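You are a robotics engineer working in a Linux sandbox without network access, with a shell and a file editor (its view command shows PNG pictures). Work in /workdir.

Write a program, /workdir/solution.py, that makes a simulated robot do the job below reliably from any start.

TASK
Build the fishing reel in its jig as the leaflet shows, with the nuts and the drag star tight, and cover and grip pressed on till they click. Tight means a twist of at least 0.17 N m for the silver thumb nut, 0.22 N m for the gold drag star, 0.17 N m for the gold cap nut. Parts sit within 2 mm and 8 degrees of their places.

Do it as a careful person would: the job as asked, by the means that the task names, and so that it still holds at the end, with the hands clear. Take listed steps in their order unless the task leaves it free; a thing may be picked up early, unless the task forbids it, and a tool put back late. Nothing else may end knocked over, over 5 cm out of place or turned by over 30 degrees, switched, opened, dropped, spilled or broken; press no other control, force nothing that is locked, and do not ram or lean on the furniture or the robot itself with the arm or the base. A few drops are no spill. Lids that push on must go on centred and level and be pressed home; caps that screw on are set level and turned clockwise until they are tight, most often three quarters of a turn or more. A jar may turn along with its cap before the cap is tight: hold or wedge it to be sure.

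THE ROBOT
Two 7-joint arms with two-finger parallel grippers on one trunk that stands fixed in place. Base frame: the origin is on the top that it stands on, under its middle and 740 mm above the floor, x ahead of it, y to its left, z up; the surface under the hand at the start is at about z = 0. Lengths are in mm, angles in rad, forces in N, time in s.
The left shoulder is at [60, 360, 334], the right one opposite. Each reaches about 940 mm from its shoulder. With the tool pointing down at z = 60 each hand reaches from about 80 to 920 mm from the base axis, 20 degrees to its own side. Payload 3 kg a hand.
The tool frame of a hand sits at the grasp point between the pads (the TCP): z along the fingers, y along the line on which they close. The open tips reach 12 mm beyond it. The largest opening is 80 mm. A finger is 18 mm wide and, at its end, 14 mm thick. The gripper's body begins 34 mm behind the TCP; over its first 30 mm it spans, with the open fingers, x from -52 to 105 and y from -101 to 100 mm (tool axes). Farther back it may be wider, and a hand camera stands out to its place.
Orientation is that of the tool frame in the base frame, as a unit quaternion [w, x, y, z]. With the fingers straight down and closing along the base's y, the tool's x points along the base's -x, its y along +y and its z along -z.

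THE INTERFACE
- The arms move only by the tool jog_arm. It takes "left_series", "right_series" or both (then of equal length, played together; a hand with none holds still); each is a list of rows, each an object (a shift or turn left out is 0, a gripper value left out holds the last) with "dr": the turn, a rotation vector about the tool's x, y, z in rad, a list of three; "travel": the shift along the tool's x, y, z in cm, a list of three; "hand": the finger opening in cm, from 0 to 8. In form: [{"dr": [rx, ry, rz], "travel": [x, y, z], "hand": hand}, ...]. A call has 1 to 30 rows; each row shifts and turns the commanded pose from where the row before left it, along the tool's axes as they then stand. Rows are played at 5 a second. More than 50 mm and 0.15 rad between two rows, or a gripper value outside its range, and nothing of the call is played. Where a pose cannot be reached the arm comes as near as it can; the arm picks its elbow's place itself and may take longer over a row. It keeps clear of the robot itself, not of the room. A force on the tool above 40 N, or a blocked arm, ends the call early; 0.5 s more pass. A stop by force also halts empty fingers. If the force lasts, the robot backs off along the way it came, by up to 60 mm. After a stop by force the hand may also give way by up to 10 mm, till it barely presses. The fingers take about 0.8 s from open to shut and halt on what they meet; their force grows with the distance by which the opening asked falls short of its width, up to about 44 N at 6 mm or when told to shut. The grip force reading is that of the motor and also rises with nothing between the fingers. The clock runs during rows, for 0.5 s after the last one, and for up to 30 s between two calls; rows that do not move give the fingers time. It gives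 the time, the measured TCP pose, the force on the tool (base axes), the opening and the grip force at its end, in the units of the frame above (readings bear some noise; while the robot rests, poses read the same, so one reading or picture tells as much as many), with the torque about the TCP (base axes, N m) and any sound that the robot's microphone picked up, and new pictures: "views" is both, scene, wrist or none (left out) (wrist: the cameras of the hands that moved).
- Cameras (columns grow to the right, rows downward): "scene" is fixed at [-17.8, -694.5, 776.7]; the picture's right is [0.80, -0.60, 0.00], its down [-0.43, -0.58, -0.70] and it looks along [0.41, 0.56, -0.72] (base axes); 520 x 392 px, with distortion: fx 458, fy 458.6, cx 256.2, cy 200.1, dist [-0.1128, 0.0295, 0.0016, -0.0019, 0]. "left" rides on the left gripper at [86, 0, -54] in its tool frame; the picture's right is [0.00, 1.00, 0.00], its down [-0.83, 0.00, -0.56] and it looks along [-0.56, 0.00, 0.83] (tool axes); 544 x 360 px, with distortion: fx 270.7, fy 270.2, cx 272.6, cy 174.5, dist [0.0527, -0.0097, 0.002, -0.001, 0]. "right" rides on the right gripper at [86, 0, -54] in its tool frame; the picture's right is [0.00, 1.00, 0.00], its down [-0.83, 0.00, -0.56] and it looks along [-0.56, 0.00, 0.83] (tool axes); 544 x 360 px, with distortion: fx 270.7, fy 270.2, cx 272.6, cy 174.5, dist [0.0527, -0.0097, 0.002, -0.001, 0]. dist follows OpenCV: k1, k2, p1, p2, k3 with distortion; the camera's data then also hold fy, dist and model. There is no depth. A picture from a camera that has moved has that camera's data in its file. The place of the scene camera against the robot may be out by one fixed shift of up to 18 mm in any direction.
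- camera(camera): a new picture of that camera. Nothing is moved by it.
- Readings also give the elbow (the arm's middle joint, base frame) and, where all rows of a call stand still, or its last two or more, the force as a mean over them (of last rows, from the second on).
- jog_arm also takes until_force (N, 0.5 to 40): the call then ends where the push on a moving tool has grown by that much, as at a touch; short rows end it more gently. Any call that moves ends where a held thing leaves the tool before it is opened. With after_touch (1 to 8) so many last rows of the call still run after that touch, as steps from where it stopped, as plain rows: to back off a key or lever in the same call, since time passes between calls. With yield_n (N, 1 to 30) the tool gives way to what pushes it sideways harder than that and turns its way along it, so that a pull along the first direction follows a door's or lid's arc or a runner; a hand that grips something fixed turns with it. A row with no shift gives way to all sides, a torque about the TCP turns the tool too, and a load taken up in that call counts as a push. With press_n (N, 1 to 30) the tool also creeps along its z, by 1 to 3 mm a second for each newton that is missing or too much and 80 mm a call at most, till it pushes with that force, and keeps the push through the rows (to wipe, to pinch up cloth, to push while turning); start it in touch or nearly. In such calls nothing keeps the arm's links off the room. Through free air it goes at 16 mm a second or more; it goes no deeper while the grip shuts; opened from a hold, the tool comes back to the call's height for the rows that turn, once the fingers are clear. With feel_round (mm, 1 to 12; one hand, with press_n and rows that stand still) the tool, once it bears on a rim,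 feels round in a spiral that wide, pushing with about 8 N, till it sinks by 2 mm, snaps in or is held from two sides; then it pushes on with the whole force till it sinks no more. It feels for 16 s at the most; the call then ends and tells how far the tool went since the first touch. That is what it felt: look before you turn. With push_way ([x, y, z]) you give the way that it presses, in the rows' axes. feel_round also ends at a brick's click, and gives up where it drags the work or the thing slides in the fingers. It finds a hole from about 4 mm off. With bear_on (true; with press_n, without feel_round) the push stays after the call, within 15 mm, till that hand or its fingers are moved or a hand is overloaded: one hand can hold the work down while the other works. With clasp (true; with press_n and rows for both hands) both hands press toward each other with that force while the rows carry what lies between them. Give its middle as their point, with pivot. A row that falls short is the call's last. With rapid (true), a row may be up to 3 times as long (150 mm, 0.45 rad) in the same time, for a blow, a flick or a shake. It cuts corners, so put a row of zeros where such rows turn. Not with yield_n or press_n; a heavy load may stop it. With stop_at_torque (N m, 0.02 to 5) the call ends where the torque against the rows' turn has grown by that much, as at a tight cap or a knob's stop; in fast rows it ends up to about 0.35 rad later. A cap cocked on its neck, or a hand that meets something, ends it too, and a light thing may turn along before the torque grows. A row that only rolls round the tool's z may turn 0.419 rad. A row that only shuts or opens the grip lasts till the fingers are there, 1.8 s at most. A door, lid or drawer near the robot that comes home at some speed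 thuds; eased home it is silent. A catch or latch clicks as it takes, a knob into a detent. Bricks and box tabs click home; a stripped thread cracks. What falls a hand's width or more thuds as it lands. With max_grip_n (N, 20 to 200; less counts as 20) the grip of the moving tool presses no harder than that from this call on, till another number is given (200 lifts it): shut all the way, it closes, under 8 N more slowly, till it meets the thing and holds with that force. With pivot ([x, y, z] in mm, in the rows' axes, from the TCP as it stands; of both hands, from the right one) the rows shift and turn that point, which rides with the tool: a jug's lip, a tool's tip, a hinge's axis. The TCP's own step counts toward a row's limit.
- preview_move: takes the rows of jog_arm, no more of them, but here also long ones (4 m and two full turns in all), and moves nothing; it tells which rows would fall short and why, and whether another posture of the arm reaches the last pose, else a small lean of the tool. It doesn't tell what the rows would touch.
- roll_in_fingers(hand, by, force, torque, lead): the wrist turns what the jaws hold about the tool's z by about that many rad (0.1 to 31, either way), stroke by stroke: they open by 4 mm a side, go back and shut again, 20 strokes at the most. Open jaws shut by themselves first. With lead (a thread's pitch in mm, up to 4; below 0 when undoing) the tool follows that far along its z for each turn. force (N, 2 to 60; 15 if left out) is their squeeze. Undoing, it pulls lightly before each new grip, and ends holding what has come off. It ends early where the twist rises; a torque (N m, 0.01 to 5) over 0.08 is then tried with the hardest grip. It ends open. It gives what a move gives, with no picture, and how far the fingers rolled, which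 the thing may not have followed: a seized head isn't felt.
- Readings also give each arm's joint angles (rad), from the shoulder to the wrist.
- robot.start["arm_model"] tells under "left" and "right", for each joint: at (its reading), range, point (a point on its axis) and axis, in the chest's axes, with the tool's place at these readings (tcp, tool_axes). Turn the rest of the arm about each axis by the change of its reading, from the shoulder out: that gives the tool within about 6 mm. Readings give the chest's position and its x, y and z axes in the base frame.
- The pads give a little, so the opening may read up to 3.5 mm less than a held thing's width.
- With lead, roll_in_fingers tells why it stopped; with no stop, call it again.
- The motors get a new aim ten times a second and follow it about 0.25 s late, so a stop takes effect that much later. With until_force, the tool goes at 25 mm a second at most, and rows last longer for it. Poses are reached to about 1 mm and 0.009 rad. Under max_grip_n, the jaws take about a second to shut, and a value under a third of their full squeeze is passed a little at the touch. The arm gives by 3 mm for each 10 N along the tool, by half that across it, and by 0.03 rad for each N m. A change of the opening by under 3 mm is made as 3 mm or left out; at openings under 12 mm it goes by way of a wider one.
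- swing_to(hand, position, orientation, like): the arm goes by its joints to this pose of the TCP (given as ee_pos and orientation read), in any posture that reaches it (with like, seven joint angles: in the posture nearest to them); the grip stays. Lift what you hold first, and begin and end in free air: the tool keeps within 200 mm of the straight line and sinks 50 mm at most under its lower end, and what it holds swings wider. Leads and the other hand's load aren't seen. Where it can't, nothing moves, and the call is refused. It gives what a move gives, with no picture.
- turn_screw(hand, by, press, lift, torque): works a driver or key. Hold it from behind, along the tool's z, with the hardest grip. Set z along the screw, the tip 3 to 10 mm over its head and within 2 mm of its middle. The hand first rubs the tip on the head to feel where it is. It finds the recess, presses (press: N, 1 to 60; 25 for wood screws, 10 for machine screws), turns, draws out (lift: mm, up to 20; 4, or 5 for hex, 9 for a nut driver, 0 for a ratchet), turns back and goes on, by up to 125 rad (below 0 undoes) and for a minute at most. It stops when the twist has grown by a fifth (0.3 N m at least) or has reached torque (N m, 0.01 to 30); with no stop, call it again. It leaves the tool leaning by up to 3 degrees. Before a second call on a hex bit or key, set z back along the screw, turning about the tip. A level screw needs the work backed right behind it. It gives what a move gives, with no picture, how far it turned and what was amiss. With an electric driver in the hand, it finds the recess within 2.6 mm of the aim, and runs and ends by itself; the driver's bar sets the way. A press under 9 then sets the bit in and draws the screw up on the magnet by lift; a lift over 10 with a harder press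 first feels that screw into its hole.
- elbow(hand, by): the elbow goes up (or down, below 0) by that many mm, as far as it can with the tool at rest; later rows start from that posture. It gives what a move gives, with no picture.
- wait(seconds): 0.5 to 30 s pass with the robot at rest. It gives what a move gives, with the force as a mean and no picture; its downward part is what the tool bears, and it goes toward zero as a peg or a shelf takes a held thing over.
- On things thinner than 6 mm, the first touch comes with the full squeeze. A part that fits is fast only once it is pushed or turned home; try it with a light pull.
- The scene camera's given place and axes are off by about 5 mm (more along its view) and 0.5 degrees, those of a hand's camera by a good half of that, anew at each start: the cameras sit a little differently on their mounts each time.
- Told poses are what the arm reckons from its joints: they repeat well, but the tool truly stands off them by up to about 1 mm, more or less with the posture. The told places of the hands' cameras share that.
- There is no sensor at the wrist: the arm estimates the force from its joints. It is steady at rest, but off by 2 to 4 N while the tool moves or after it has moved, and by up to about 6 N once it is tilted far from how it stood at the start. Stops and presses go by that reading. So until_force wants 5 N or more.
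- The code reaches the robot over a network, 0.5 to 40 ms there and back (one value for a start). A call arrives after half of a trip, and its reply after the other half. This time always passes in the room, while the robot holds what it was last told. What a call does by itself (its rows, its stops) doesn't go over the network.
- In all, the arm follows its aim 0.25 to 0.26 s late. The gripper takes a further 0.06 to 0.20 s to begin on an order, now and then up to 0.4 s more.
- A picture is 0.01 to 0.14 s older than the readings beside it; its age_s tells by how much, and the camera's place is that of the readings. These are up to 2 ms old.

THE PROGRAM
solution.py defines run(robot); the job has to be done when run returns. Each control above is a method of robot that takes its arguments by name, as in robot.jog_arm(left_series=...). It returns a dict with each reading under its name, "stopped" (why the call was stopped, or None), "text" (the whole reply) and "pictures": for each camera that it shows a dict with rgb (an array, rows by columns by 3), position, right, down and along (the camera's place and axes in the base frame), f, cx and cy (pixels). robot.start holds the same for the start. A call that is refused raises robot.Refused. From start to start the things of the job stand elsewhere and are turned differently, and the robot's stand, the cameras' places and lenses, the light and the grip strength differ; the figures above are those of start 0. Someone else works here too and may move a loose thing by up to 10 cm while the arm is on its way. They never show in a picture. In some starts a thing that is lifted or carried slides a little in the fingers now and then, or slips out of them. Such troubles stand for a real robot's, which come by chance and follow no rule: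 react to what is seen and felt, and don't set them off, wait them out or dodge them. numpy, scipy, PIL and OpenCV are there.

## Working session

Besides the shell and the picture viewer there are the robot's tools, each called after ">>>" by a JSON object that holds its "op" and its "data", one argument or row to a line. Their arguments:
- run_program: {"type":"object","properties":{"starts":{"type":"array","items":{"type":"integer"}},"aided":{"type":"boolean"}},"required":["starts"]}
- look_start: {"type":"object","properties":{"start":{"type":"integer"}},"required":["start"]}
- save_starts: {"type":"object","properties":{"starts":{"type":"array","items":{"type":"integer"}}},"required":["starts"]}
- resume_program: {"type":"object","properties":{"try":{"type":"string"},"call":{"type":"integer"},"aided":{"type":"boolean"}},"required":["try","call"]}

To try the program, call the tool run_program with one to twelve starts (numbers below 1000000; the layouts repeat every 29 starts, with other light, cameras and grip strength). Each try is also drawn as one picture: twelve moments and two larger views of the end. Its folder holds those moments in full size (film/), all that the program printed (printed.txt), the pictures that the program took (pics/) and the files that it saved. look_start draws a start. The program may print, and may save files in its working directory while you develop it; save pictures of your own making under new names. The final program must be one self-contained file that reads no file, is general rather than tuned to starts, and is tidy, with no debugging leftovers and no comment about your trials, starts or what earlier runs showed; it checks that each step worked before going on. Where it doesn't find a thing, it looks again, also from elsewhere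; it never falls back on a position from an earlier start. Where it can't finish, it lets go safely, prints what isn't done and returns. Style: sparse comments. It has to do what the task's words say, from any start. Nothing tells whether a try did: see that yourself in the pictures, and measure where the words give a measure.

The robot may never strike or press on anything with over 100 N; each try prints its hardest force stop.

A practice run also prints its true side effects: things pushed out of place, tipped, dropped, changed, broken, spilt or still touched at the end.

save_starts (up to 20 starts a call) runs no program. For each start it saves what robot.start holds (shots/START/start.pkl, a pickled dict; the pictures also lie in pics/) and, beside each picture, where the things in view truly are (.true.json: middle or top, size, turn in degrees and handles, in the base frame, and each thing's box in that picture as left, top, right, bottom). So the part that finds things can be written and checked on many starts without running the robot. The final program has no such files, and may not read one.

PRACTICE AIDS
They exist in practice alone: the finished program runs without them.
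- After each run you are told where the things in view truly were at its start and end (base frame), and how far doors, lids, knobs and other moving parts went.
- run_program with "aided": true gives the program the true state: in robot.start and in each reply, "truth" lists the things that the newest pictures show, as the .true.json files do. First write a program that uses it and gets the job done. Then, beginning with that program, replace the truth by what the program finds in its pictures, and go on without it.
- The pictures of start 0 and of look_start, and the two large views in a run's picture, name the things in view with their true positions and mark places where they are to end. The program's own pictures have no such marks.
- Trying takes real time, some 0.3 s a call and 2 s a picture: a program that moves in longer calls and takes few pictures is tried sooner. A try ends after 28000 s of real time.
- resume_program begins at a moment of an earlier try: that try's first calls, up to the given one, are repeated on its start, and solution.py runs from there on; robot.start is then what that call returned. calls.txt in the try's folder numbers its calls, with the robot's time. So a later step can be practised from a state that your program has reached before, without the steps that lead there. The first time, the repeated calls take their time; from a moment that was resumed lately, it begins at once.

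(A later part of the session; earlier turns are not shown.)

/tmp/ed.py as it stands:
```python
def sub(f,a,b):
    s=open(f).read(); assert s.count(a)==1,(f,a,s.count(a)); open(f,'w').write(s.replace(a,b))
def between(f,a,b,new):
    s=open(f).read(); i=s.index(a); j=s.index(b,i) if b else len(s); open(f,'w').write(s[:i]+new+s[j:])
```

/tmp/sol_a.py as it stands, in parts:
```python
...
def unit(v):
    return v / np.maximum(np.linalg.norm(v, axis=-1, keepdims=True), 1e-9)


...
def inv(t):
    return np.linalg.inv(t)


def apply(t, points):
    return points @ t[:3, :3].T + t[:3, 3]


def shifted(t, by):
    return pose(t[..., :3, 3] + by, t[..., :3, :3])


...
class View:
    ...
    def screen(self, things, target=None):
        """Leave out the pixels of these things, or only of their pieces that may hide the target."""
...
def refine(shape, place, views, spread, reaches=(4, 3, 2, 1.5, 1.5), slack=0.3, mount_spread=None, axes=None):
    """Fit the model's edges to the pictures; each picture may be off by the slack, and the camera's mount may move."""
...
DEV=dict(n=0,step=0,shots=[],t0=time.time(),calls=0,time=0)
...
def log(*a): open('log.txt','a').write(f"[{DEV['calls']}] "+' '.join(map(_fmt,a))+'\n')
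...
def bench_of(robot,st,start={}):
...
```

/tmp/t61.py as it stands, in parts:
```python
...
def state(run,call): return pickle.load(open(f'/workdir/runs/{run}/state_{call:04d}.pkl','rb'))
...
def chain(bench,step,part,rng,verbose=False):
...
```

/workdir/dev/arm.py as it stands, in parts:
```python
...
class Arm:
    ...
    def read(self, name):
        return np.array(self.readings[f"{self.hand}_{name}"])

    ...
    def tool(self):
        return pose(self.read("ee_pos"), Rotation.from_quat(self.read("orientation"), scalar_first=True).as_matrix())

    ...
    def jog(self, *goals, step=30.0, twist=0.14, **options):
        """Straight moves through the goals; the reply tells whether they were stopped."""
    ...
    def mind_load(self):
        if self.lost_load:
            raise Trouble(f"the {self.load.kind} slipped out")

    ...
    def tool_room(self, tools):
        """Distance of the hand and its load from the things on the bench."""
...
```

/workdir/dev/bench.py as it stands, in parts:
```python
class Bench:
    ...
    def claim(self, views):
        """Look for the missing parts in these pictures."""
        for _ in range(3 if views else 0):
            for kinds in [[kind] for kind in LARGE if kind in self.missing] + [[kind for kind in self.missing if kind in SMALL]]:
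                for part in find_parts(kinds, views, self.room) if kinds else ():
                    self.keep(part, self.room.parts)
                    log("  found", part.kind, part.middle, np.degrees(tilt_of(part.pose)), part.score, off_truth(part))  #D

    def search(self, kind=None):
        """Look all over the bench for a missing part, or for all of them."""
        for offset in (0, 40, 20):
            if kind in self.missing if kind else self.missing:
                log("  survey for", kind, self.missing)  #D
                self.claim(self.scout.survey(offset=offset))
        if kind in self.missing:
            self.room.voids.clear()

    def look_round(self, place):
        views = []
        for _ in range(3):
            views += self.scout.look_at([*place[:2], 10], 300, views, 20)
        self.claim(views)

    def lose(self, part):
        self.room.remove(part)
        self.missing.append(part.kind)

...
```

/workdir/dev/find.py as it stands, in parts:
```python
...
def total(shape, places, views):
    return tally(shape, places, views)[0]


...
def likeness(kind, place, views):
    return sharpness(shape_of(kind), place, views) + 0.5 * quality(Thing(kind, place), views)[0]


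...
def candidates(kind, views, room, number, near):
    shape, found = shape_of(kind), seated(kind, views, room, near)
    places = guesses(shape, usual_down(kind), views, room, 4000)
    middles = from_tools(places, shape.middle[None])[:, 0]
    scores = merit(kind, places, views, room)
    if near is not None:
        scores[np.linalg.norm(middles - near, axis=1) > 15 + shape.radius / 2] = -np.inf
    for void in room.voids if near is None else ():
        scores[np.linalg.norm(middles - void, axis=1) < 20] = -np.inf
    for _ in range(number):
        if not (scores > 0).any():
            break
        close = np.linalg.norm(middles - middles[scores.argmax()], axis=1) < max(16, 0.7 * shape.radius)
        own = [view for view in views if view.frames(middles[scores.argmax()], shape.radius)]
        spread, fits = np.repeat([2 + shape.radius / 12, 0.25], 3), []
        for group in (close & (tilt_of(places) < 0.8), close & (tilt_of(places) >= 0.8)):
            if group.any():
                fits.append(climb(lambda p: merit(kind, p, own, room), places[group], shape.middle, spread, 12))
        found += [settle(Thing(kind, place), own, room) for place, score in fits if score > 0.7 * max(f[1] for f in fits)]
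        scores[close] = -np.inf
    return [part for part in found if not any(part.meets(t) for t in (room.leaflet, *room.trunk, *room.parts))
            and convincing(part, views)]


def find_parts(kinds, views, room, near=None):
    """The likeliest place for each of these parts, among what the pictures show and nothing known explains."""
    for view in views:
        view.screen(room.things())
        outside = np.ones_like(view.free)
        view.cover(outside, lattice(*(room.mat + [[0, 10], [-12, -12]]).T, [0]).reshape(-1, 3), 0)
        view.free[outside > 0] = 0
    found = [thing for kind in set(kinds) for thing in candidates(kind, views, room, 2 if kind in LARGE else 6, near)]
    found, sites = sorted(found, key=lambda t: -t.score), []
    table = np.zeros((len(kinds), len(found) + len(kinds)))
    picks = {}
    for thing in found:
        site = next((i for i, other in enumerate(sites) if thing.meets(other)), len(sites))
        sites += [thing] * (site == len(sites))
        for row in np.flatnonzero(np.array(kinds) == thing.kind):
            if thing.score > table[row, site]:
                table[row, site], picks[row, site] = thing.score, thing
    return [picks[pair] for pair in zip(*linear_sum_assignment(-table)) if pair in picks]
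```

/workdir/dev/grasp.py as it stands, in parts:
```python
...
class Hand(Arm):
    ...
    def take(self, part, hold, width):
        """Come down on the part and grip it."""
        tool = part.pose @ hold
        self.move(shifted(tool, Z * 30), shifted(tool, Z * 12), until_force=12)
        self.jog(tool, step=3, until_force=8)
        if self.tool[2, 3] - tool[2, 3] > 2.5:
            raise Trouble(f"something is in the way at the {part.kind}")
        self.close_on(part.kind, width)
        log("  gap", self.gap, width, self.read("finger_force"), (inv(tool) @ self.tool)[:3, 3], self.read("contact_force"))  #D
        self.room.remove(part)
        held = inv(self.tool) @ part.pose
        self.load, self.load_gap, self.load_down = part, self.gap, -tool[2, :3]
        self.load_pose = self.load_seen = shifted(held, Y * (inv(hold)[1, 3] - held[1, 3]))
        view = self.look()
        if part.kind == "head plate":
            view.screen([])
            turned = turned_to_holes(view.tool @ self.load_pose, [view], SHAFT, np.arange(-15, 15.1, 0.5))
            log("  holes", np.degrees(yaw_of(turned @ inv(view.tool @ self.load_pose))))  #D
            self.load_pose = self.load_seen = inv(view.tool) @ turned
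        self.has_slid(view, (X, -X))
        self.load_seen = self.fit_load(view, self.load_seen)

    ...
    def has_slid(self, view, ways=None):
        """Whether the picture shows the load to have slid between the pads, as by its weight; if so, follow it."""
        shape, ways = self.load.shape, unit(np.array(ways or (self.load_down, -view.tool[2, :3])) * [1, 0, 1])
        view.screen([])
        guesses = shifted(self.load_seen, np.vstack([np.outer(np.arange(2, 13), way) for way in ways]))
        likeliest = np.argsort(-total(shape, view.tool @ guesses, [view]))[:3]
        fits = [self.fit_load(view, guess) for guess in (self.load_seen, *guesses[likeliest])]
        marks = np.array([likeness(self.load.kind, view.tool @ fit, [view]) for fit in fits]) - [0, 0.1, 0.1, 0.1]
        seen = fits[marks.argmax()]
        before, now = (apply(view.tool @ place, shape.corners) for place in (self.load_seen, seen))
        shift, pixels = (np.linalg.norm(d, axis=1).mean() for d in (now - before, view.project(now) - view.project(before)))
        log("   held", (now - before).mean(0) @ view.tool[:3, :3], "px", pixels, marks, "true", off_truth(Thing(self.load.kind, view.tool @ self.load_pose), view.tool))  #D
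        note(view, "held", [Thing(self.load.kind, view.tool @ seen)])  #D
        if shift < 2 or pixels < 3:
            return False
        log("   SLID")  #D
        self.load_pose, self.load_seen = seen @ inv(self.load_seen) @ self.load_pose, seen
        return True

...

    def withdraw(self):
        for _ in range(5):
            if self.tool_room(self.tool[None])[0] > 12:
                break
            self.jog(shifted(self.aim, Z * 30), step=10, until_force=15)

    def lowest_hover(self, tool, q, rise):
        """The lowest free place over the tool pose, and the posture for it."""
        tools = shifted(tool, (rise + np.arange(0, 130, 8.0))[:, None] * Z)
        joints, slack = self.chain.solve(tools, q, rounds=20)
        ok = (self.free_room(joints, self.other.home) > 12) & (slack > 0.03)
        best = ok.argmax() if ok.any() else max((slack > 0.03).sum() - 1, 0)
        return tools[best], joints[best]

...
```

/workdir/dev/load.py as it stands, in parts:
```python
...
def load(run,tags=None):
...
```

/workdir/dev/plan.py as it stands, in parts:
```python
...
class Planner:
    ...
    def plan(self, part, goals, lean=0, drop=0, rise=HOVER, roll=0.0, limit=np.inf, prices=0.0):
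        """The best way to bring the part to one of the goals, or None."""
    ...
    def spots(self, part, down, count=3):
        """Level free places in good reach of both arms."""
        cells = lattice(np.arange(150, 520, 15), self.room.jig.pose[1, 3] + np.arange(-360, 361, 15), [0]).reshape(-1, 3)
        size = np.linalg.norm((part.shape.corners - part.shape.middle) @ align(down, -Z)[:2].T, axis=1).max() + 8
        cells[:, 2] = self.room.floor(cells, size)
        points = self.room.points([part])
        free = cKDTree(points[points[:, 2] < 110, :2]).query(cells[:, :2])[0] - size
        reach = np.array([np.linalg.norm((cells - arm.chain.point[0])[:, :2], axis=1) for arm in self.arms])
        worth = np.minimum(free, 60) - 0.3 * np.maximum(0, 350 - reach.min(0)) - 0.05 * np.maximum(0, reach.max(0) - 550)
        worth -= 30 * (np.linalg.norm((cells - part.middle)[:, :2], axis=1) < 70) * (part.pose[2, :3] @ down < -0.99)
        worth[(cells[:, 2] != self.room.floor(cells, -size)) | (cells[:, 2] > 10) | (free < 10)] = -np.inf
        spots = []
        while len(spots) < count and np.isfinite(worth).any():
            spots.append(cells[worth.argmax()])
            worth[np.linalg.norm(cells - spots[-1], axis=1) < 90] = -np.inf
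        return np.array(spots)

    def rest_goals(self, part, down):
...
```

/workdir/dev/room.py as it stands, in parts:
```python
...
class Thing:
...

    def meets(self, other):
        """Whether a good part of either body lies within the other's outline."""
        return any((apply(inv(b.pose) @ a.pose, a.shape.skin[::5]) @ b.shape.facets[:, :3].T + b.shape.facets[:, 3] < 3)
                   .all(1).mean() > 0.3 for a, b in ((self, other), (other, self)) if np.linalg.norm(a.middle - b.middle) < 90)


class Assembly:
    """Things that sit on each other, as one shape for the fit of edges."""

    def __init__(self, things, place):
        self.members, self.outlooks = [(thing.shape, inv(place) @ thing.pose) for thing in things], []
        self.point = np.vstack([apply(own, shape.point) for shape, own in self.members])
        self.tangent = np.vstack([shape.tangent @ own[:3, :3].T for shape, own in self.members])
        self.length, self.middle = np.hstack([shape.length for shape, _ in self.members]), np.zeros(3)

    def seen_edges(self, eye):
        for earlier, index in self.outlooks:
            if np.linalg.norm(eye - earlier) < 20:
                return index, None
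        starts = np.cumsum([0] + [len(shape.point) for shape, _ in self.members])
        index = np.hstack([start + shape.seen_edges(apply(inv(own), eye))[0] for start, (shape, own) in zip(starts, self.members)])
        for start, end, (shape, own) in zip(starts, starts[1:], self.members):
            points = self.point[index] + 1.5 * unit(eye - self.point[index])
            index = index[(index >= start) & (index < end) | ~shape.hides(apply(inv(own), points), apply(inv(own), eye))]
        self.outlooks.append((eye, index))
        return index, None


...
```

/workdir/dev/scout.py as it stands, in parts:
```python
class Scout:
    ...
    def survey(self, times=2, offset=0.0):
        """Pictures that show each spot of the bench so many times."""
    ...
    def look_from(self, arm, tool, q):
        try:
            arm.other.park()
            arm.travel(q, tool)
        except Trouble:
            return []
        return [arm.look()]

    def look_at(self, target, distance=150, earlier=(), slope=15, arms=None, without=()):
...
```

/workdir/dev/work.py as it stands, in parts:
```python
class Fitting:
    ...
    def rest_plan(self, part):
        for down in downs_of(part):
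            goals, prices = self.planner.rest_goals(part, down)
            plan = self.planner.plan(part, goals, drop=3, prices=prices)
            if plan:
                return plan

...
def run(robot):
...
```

```bash
cd /workdir; python3 - <<'E'
exec(open('/tmp/ed.py').read())
between('dev/grasp.py','''        self.has_slid(view, (X, -X))''','''        before, now = (apply''','''        self.load_seen = self.sight_load(view, np.outer([-2, -1, 1, 2], Z), 0)

    def sight_load(self, view, shifts, doubt):
        """Where the picture shows the load: as last seen, or after one of the shifts."""
        shape, spread, reaches = self.load.shape, (0.5, 0.3, 1, 0.003, 0.04, 0.003), (3, 2, 1.5, 1.5)
        view.screen([])
        guesses = view.tool @ shifted(self.load_seen, shifts)
        guesses = [view.tool @ self.load_seen, *guesses[np.argsort(-total(shape, guesses, [view]))[:3]]]
        fits = [refine(shape, guess, [view], spread, reaches, 0.01, axes=view.tool) for guess in guesses]
        marks = [likeness(self.load.kind, fit, [view]) - doubt * (k > 0) for k, fit in enumerate(fits)]
        DEV["marks"] = marks  #D
        return inv(view.tool) @ fits[np.argmax(marks)]

    def has_slid(self, view):
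        """Whether the picture shows the load to have slid between the pads, as by its weight; if so, follow it."""
        shape, ways = self.load.shape, unit(np.array([self.load_down, -view.tool[2, :3]]) * [1, 0, 1])
        seen = self.sight_load(view, np.vstack([np.outer(np.arange(2, 13), way) for way in ways]), 0.1)
''')
sub('dev/grasp.py','"px", pixels, marks,','"px", pixels, DEV["marks"],')
sub('dev/scout.py','''        except Trouble:
            return []
''','''        except Trouble:
            arm.mind_load()
            return []
''')
between('dev/room.py','    def meets(self','\n\nclass Assembly','''    def lies_in(self, other):
        """Whether a good part of this body lies within the other's outline."""
        if np.linalg.norm(self.middle - other.middle) > 90:
            return False
        points, facets = apply(inv(other.pose) @ self.pose, self.shape.skin[::5]), other.shape.facets
        return (points @ facets[:, :3].T + facets[:, 3] < 3).all(1).mean() > 0.3
''')
sub('dev/find.py','any(part.meets(t) for','any(part.lies_in(t) for')
sub('dev/find.py','if thing.meets(other)), len(sites))','if thing.lies_in(other) or other.lies_in(thing)), len(sites))')
between('dev/grasp.py','    def withdraw(self)','    def lowest_hover','''    def withdraw(self):
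        rises = np.arange(0, 151, 30)
        rise = rises[(np.minimum(self.tool_room(shifted(self.tool, rises[:, None] * Z)), 13) - rises / 100).argmax()]
        if rise:
            self.jog(shifted(self.aim, Z * rise), step=10, until_force=15)

''')
between('dev/bench.py','    def search(self','    def look_round','''    def search(self, kind=None):
        """Look all over the bench for a missing part, or for all of them; at last without trusting what was known."""
        for offset in (0, 40, 20):
            if kind in self.missing if kind else self.missing:
                log("  survey for", kind, self.missing)  #D
                views = self.scout.survey(offset=offset)
                for part in list(self.room.parts) if kind and offset == 20 else ():
                    self.lose(part)
                self.claim(views)
        if kind in self.missing:
            self.room.voids.clear()

''')
sub('dev/plan.py','        return np.array(spots)\n','        return np.reshape(spots, (-1, 3))\n')
sub('dev/work.py','''            plan = self.planner.plan(part, goals, drop=3, prices=prices)
''','''            plan = len(goals) and self.planner.plan(part, goals, drop=3, prices=prices)
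''')
E
grep -n meets dev/*.py; cd dev; ./build.sh devlib devrun; cat > /tmp/t83.py <<'E'
exec(open('/tmp/t61.py').read().split("def drop")[0])
import cProfile,pstats
st=state('034_start42',1533); b=bench_of(object(),st)
I=pickle.load(open('/tmp/insp.pkl','rb')); P=[i[2] for i in I if i[0]=='034_start42' and i[3][0]==350][0]
part=[p for p in b.room.parts if p.kind=='grip'][0]; part.pose=P.copy()
cProfile.run('print(chain(b,18,part,None))','/tmp/prof'); pstats.Stats('/tmp/prof').sort_stats('cumtime').print_stats(18)
E
python3 /tmp/t83.py | cut -c1-250
```

```text
dev/steps.py:26:# The leaflet's steps. Heights of the part's underside over the bench: where it ends, and where it meets its host's rim.
(True, ['rest c5.8 r t90 lean12 cpu73 -> t90', 'rest c4.8 r t90 lean0 cpu49 -> t90', 'direct c2.6 l t0 lean45 cpu7'])
Sun Jan  3 09:54:40 2027    /tmp/prof

         28493507 function calls (28493500 primitive calls) in 130.912 seconds

   Ordered by: cumulative time
   List reduced from 255 to 18 due to restriction <18>

   ncalls  tottime  percall  cumtime  percall filename:lineno(function)
        1    0.000    0.000  130.912  130.912 {built-in method builtins.exec}
        1    0.000    0.000  130.912  130.912 <string>:1(<module>)
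        1    0.001    0.001  130.911  130.911 <string>:13(chain)
        3    0.000    0.000  129.136   43.045 <string>:2043(choose)
        7    0.840    0.120  127.996   18.285 <string>:1524(plan)
        2    0.000    0.000   93.138   46.569 <string>:2054(rest_plan)
     4234    0.267    0.000   66.873    0.016 <string>:1509(pick_costs)
    12750    0.245    0.000   66.197    0.005 <string>:1503(swept)
    12750    1.619    0.000   64.083    0.005 <string>:761(hand_room)
      237    0.038    0.000   61.562    0.260 <string>:1486(reach)
      235    0.144    0.001   56.065    0.239 <string>:907(postures)
     1342    5.773    0.004   49.526    0.037 <string>:629(solve)
      162    0.001    0.000   32.551    0.201 <string>:1540(<genexpr>)
    45582   16.887    0.000   31.055    0.001 <string>:538(box_distance)
    57456   12.069    0.000   19.449    0.000 <string>:605(forward)
    63624   14.113    0.000   15.678    0.000 <string>:662(within)
    53662    4.154    0.000   14.731    0.000 <string>:35(rotvec)
     1342    6.013    0.004   11.766    0.009 <string>:892(link_room)
```

```bash
cd /workdir; ls; ls dev; wc -l dev/*.py; cat dev/build.sh; ls -d 0* runs/* 2>/dev/null | tail -20
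```

```text
__pycache__
dev
pics
runs
shots
solution.py
start0
arm.py
bench.py
build.sh
devlib.py
devrun.py
exp.py
fake.py
find.py
geo.py
grasp.py
hand.py
kin.py
load.py
match.py
mos.py
old
parts.py
plan.py
room.py
scout.py
shape.py
show.py
steps.py
t_find.py
view.py
work.py
   239 dev/arm.py
   138 dev/bench.py
    65 dev/devlib.py
    15 dev/devrun.py
    13 dev/exp.py
    23 dev/fake.py
   225 dev/find.py
    77 dev/geo.py
   193 dev/grasp.py
    65 dev/hand.py
    66 dev/kin.py
    38 dev/load.py
    96 dev/match.py
    12 dev/mos.py
    70 dev/parts.py
   173 dev/plan.py
   115 dev/room.py
   100 dev/scout.py
   166 dev/shape.py
    28 dev/show.py
    62 dev/steps.py
    21 dev/t_find.py
   141 dev/view.py
   312 dev/work.py
  2453 total
#!/bin/bash
cd /workdir/dev; : > ../solution.py
for f in geo shape parts steps view hand kin room arm match find scout plan grasp bench work "$@"; do cat $f.py >> ../solution.py; printf '\n\n' >> ../solution.py; done
python3 -m py_compile ../solution.py
runs/028_start38
runs/028_start43
runs/028_start45
runs/029_start9
runs/030_start38
runs/031_start38
runs/032_start30
runs/032_start32
runs/032_start33
runs/032_start35
runs/032_start36
runs/032_start39
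runs/033_start0
runs/034_start41
runs/034_start42
runs/034_start44
runs/034_start46
runs/034_start47
runs/034_start72
runs/034_start74
```

```bash
cd /workdir; cat dev/work.py
```

```text
class Fitting:
    """One step of the leaflet, and how far it has got."""

    def __init__(self, step, bench):
        self.step, self.kind, self.bench, self.room = step, step.kind, bench, bench.room
        self.planner = Planner(bench.arms, self.room)
        self.host = next(thing for thing in self.room.built if thing.kind == step.host)
        self.depth = step.entry - step.seat
        self.part = self.plan = self.twin = self.left_at = None
        self.fast, self.regrasps, self.regrips, self.patience = False, 0, 0, 24
        self.doubts, self.room.voids = [], []
        for arm in bench.arms:
            arm.shunned, arm.clicks, arm.daring = [], 0, 0

    @property
    def seat(self):
        at = apply(self.host.pose, np.array([*self.step.at, self.step.entry - self.host.pose[2, 3]]))
        return pose([*at[:2], self.step.seat]) @ spin(yaw_of(self.host.pose))

    def complete(self):
        trouble = None
        while self.patience > 0:
            self.patience -= 1
            try:
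                if trouble:
                    self.recover()
                trouble = None
                if self.left_at is None:
                    self.fetch()
                elif self.verify():
                    return
            except Trouble as cause:
                log("TROUBLE", cause)  #D
                trouble = cause
                for arm in self.bench.arms:
                    arm.daring = min(arm.daring + 7 * isinstance(cause, Cramped), 14)
        self.recover()
        raise trouble or Trouble(f"the {self.kind} does not go into its place")

    def recover(self):
        """Get the hands empty and clear."""
        for arm in self.bench.arms:
            arm.call("wait", seconds=1.0)
            part, slipped = arm.load, arm.lost_load
            if slipped or (arm.shut and not part):
                arm.let_go(0)
            arm.withdraw()
            if slipped and self.left_at is None:
                self.bench.missing.append(part.kind)
                self.bench.look_round(arm.tool[:3, 3])
            elif arm.load:
                self.left_at = None
                self.set_down(arm)

    def fetch(self):
        """Bring the part to its place, or else to one where it can be taken better."""
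        loose = [part for part in self.room.parts if part.kind == self.kind]
        if not loose:
            self.patience -= 3
            return self.bench.search(self.kind)
        part = self.part = self.part if self.part in loose else loose[0]
        views = self.bench.inspect(part)
        if not views:
            self.bench.look_round(part.middle)
            return self.room.voids.append(part.middle)
        for view in views: note(view, "inspect", [part])  #D
        t0 = time.process_time()  #D
        plan, direct = self.choose(part)
        if not plan or not direct and self.regrasps and part.pose[2, :3] @ usual_down(self.kind) < -0.99:
            for other in self.hindrances(part):
                seen = self.bench.inspect(other)
                shift = seen and self.rest_plan(other)
                log("hindrance", other.kind, other.middle, bool(shift))  #D
                if shift:
                    part, plan, views = other, shift, seen
                    break
        if not plan:
            raise Cramped(f"the {self.kind} cannot be taken hold of")
        log("plan", part.kind, part.middle, np.degrees(tilt_of(part.pose)), off_truth(part), direct, plan.cost, plan.arm.hand, "drop", plan.drop, "hold", plan.hold[:3, 3], "lean", np.degrees(np.arcsin(plan.hold[2, 0])), "cpu", time.process_time() - t0)  #D
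        self.pick(part, plan, views)
        if direct:
            self.plan, self.twin = plan, inv(self.seat) @ plan.goal
            self.mount()
        else:
            self.set_down(plan.arm)

    def choose(self, part):
        """A plan, and whether it ends on the reel. What must go on level is taken there only from a level rest."""
        screw = self.step.finish == "screw"
        if tilt_of(part.pose) < 0.05 or self.regrasps > 2 or not (screw or self.kind == "head plate"):
            goals = self.seat @ twins(self.kind, 36 if screw else None)
            roll = (2 if self.kind in SPINS else 1.2) * STROKE * screw
            plan = self.planner.plan(part, goals, self.step.lean, self.step.drop, self.depth + 20, roll, 9 + 3 * self.regrasps)
            if plan:
                return plan, True
        return self.rest_plan(part), False

    def rest_plan(self, part):
        for down in downs_of(part):
            goals, prices = self.planner.rest_goals(part, down)
            plan = len(goals) and self.planner.plan(part, goals, drop=3, prices=prices)
            if plan:
                return plan

    def hindrances(self, part):
        """The loose parts that lie where the hand would go if the bench were clear, the worst first."""
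        others, self.room.parts = [p for p in self.room.parts if p is not part], [part]
        plan, direct = self.choose(part)
        self.room.parts += others
        if not plan:
            return []
        tools = np.array([plan.pick, shifted(plan.goal @ plan.hold, Z * plan.drop)][:1 + direct])
        room = {other: self.room.hand_room(tools, plan.gap, other.points)[0].min() for other in others}
        return sorted([other for other in others if room[other] < 4], key=room.get)

    def pick(self, part, plan, earlier):
        arm, part.pose = plan.arm, plan.pick @ inv(plan.hold)
        arm.grip(plan.gap)
        views = self.bench.stereo(arm, shifted(plan.pick, Z * HOVER), plan.pick_joints, part.middle, [part])
        before, (fit, shown) = self.bench.shown(part, earlier)[0], self.bench.shown(part, views[-1:])
        doubted = sum(np.linalg.norm(part.middle - place) < 5 for place in self.doubts)
        log("  there?", before, fit, shown, vanished(part, views[-1:]), doubted)  #D
        if shown > 0.3 and doubted < int(fit < 0.5 * before) + vanished(part, views[-1:]):
            note(views[-1], "moved", [part])  #D
            self.doubts.append(part.middle)
            raise Trouble(f"the {part.kind} seems to have been moved")
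        self.bench.review(views, part)
        self.bench.shown(part, earlier + views)
        before = part.middle  #D
        settle(part, earlier + views, self.room, [0.8] * len(earlier) + [0.08] * len(views))
        log("  pick shift", part.middle - before, "tilt", np.degrees(tilt_of(part.pose)), off_truth(part), "q", quality(part, views), [sharpness(part.shape, part.pose, [v]) for v in earlier + views])  #D
        for view in views: note(view, "pick", [part])  #D
        arm.shunned.append(plan.pick_joints)
        arm.take(part, plan.hold, plan.width)
        arm.shunned.pop()
        arm.move(shifted(arm.aim, Z * HOVER), step=12)
        arm.withdraw()

    def set_down(self, arm):
        part, (goal, q) = arm.load, self.planner.put_down(arm)
        arm.hover_over(goal @ inv(arm.load_pose), q, 25)
        arm.has_slid(arm.look())
        tool, height = goal @ inv(arm.load_pose), arm.aim[2, 3]
        arm.move(pose([*tool[:2, 3], height], tool[:3, :3]), shifted(tool, Z * 10), until_force=12)
        arm.jog(shifted(tool, -Z * 2), step=2, until_force=6)
        log("  set down", goal[:3, 3], arm.tool[2, 3] - tool[2, 3])  #D
        part.pose, self.regrasps = goal, self.regrasps + 1
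        self.room.parts.append(part)
        arm.let_go(height)

    def find_host(self, views, stiffness=0.7):
        """Fit the reel to these pictures: it has some play in its jig, and turns a little when a thread is tightened."""
        room, host, arm = self.room, self.host, self.plan.arm
        group = [host] if host.kind == "crank" else room.built
        body = [thing for thing in group if thing is host or thing is not self.part and thing.kind not in ("star", "crank")]
        before = host.pose  #D
        for view in views:
            held = [Thing(self.kind, view.tool @ arm.load_pose)] if arm.load else []
            view.screen(held + [thing for thing in room.built if thing.middle[2] > host.pose[2, 3] and thing not in body])
        shape, place = Assembly(body, host.pose), host.pose
        spread, reaches = (1, 1, 0.5, 0.001, 0.001, 0.03), (3, 2, 1.5, 1.5)
        if host.kind == "tail plate":
            jig = refine(room.jig.shape, room.jig.pose, views, (1, 1, 0.5, 0.001, 0.001, 0.003), reaches, 0.08)
            place, room.jig.pose = jig @ inv(room.jig.pose) @ place, jig
        fits = [refine(shape, place @ spin(deg(angle)), views, spread, reaches, 0.08) for angle in (0, -3, 3, -6, 6)]
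        marks = [sharpness(shape, fit, views) - stiffness * abs(yaw_of(fit @ inv(place))) for fit in fits]
        if max(marks) < 0.14:
            self.patience -= 6
            raise Trouble("the reel does not stand in its jig as it should")
        change = refine(shape, fits[np.argmax(marks)], views, spread, reaches[2:], 0.08) @ inv(host.pose)
        for thing in group:
            thing.pose = change @ thing.pose
        log("  host", host.kind, host.pose[:3, 3] - before[:3, 3], np.degrees(rotvec(host.pose[:3, :3] @ before[:3, :3].T)), marks, "yaw", np.degrees(yaw_of(host.pose)), off_truth(host))  #D
        for view in views: note(view, "host", body)  #D

    def mount(self):
        arm, clear = self.plan.arm, self.depth + self.step.clear
        hover, q = arm.lowest_hover(self.seat @ self.twin @ inv(arm.load_pose), self.plan.place_joints, clear + 17)
        views = self.bench.stereo(arm, hover, q, self.seat[:3, 3] + Z * self.depth, [self.host, self.room.jig])
        self.left_at, self.fast = clear, False
        arm.has_slid(views[-1])
        self.find_host(views)
        for _ in range(3):
            tool = self.seat @ self.twin @ inv(arm.load_pose)
            over = pose([*tool[:2, 3], max(arm.aim[2, 3], tool[2, 3] + clear)], tool[:3, :3])
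            arm.move(over, shifted(tool, Z * clear), step=5, until_force=10)
            if not arm.has_slid(arm.look()):
                break
        self.insert()

    def insert(self):
        """Lower the held part onto its seat, feeling for the way in where it bears on a rim, and make it fast."""
        arm, finish, part = self.plan.arm, self.step.finish, self.part
        tool, clear = self.seat @ self.twin @ inv(arm.load_pose), self.depth + self.step.clear
        release = 0 if finish else max(self.plan.drop, 3)
        inside = tool[2, 3] + max(self.depth - 1.5, release + 1.5)
        for _ in range(4):
            if arm.lower(tool[2, 3] + release) or arm.tool[2, 3] < inside or not arm.feel(tool[:2, 3]):
                break
        log("  inserted", arm.tool[:3, 3] - tool[:3, 3], "drop", self.plan.drop, "inside", inside - tool[2, 3])  #D
        if arm.tool[2, 3] > inside + 2.5 * (finish == "screw"):
            raise Trouble(f"the {self.kind} does not go in")
        *aside, self.left_at = (arm.tool - tool)[:3, 3]
        arm.load, part.pose, self.fast = None, shifted(self.seat @ self.twin, np.array([*aside, 0])), False
        self.room.built.append(part)
        self.fast = arm.screw(part, self.plan.hold, self.plan.width) if finish == "screw" else not finish
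        arm.let_go(tool[2, 3] + clear + 17)
        if finish == "click":
            arm.press(self.seat[:3, 3] + Z * part.shape.high[2], 24 * (self.kind == "cover"))
            self.fast = arm.clicks > 0

    def locate(self, views):
        """Where close pictures show the part on its seat or over it, and whether it is over it."""
        part, arm = self.part, self.plan.arm
        self.room.remove(part)
        part.pose = self.seat
        self.room.built.append(part)
        for slope in (50, 35):
            views += self.bench.scout.look_at(part.middle, 160, views, slope, None if len(views) > 1 else [arm], [part])
        if not views:
            raise Trouble(f"the {self.kind} cannot be looked at")
        views = views[-2:]
        self.find_host(views, 0.1 if self.step.finish == "screw" else 0.7)
        part.pose = self.seat
        self.bench.shown(part, views)
        turns = spin(deg(np.arange(0, 72, 3) if self.kind == "star" else np.zeros(1)))
        places = shifted(part.pose @ turns, np.arange(0, min(self.left_at + 12, self.depth + 8), 1.5)[:, None, None] * Z)
        evidence, most, shown = tally(part.shape, places.reshape(-1, 4, 4), views).reshape(3, len(places), -1)
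        scores = evidence / np.maximum(most, 1) * np.minimum(shown, 1)
        places, tilt = places[np.arange(len(places)), scores.argmax(1)], 0.06 if self.kind == "crank" else 0.02
        fits = [refine(part.shape, places[k], views, (0.7, 0.7, 0.5, tilt, tilt, 0.03), (3, 2, 1.5))
                for k in (0, *(2 + np.argsort(-scores.max(1)[2:])[:4]))]
        fits = fits[:1] + [fit for fit in fits[1:] if fit[2, 3] > self.step.seat + 3]
        marks = np.array([likeness(self.kind, fit, views) for fit in fits])
        best = (marks - 0.05 * (np.arange(len(fits)) > 0)).argmax()
        log("  check", [f[2, 3] - self.step.seat for f in fits], marks, best, fits[best][:3, 3] - self.seat[:3, 3], "true", off_truth(Thing(self.kind, fits[best])))  #D
        for view in views: note(view, "check", [Thing(self.kind, fits[best])])  #D
        proud = self.step.finish == "screw" and fits[best][2, 3] > self.step.seat + 1
        return fits[best] if marks[best] > 0.33 else None, best > 0 or proud

    def verify(self):
        """Whether the part is home; if it is not, go on with it from where it is."""
        part, views = self.part, []
        place, hanging = self.locate(views)
        if place is None:
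            place, hanging = self.locate(views)
        if place is None:
            self.left_at = None
            if self.strayed() or not self.fast:
                return False
            self.bench.keep(part, self.room.built)
            place, hanging = part.pose, False
        out_of_reach = place[2, 3] - self.step.seat < self.plan.drop - 1 or self.regrips > 2
        if (self.fast and out_of_reach) if hanging else (self.fast or not self.step.finish):
            if self.kind in ("star", "crank"):
                part.pose = pose(self.seat[:3, 3]) @ spin(yaw_of(place))
            if self.kind == "head plate":
                self.room.built[-1] = Thing("frame", part.pose)
            return True
        self.regrip(place)
        return False

    def strayed(self):
        """Count the part as missing; whether it then turns up near the reel."""
        self.bench.lose(self.part)
        self.room.voids.append(self.part.middle)
        known = list(self.room.parts)
        self.bench.look_round(self.part.middle)
        return any(self.bench.inspect(part) for part in list(self.room.parts) if part.kind == self.kind and part not in known)

    def regrip(self, place):
        arm, part, self.regrips = self.plan.arm, self.part, self.regrips + 1
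        if self.kind == "star":
            self.twin = spin(-(yaw_of(self.seat @ self.twin @ inv(place)) % STROKE)) @ self.twin
        part.pose = shifted(self.seat @ self.twin, place[:3, 3] - self.seat[:3, 3])
        arm.grip(self.plan.width + 7)
        arm.hover_over(part.pose @ self.plan.hold, self.plan.place_joints, 35)
        arm.take(part, self.plan.hold, self.plan.width)
        self.insert()


def make_bench(robot):
    room, readings = Room(), dict(robot.start)
    left, right = (Hand(robot, readings, hand, room) for hand in ("left", "right"))
    left.other, right.other = right, left
    return Bench([left, right], room)


def retire(arm):
    """Let go of anything that is still held, as low as possible, and take the hand away."""
    with suppress(Trouble):
        if arm.load:
            arm.lower(15)
    with suppress(Trouble):
        if arm.load or arm.shut:
            arm.let_go(0)
        arm.withdraw()
        arm.park()


def run(robot):
    bench, todo = make_bench(robot), list(STEPS)
    try:
        bench.learn()
        while todo:
            Fitting(todo[0], bench).complete()
            todo.pop(0)
        print("The reel is built.")
    except Exception as trouble:
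        print(f"Stopped: {trouble}. Not fitted: {', '.join(step.kind for step in todo)}.")
    for arm in bench.arms:
        retire(arm)
```

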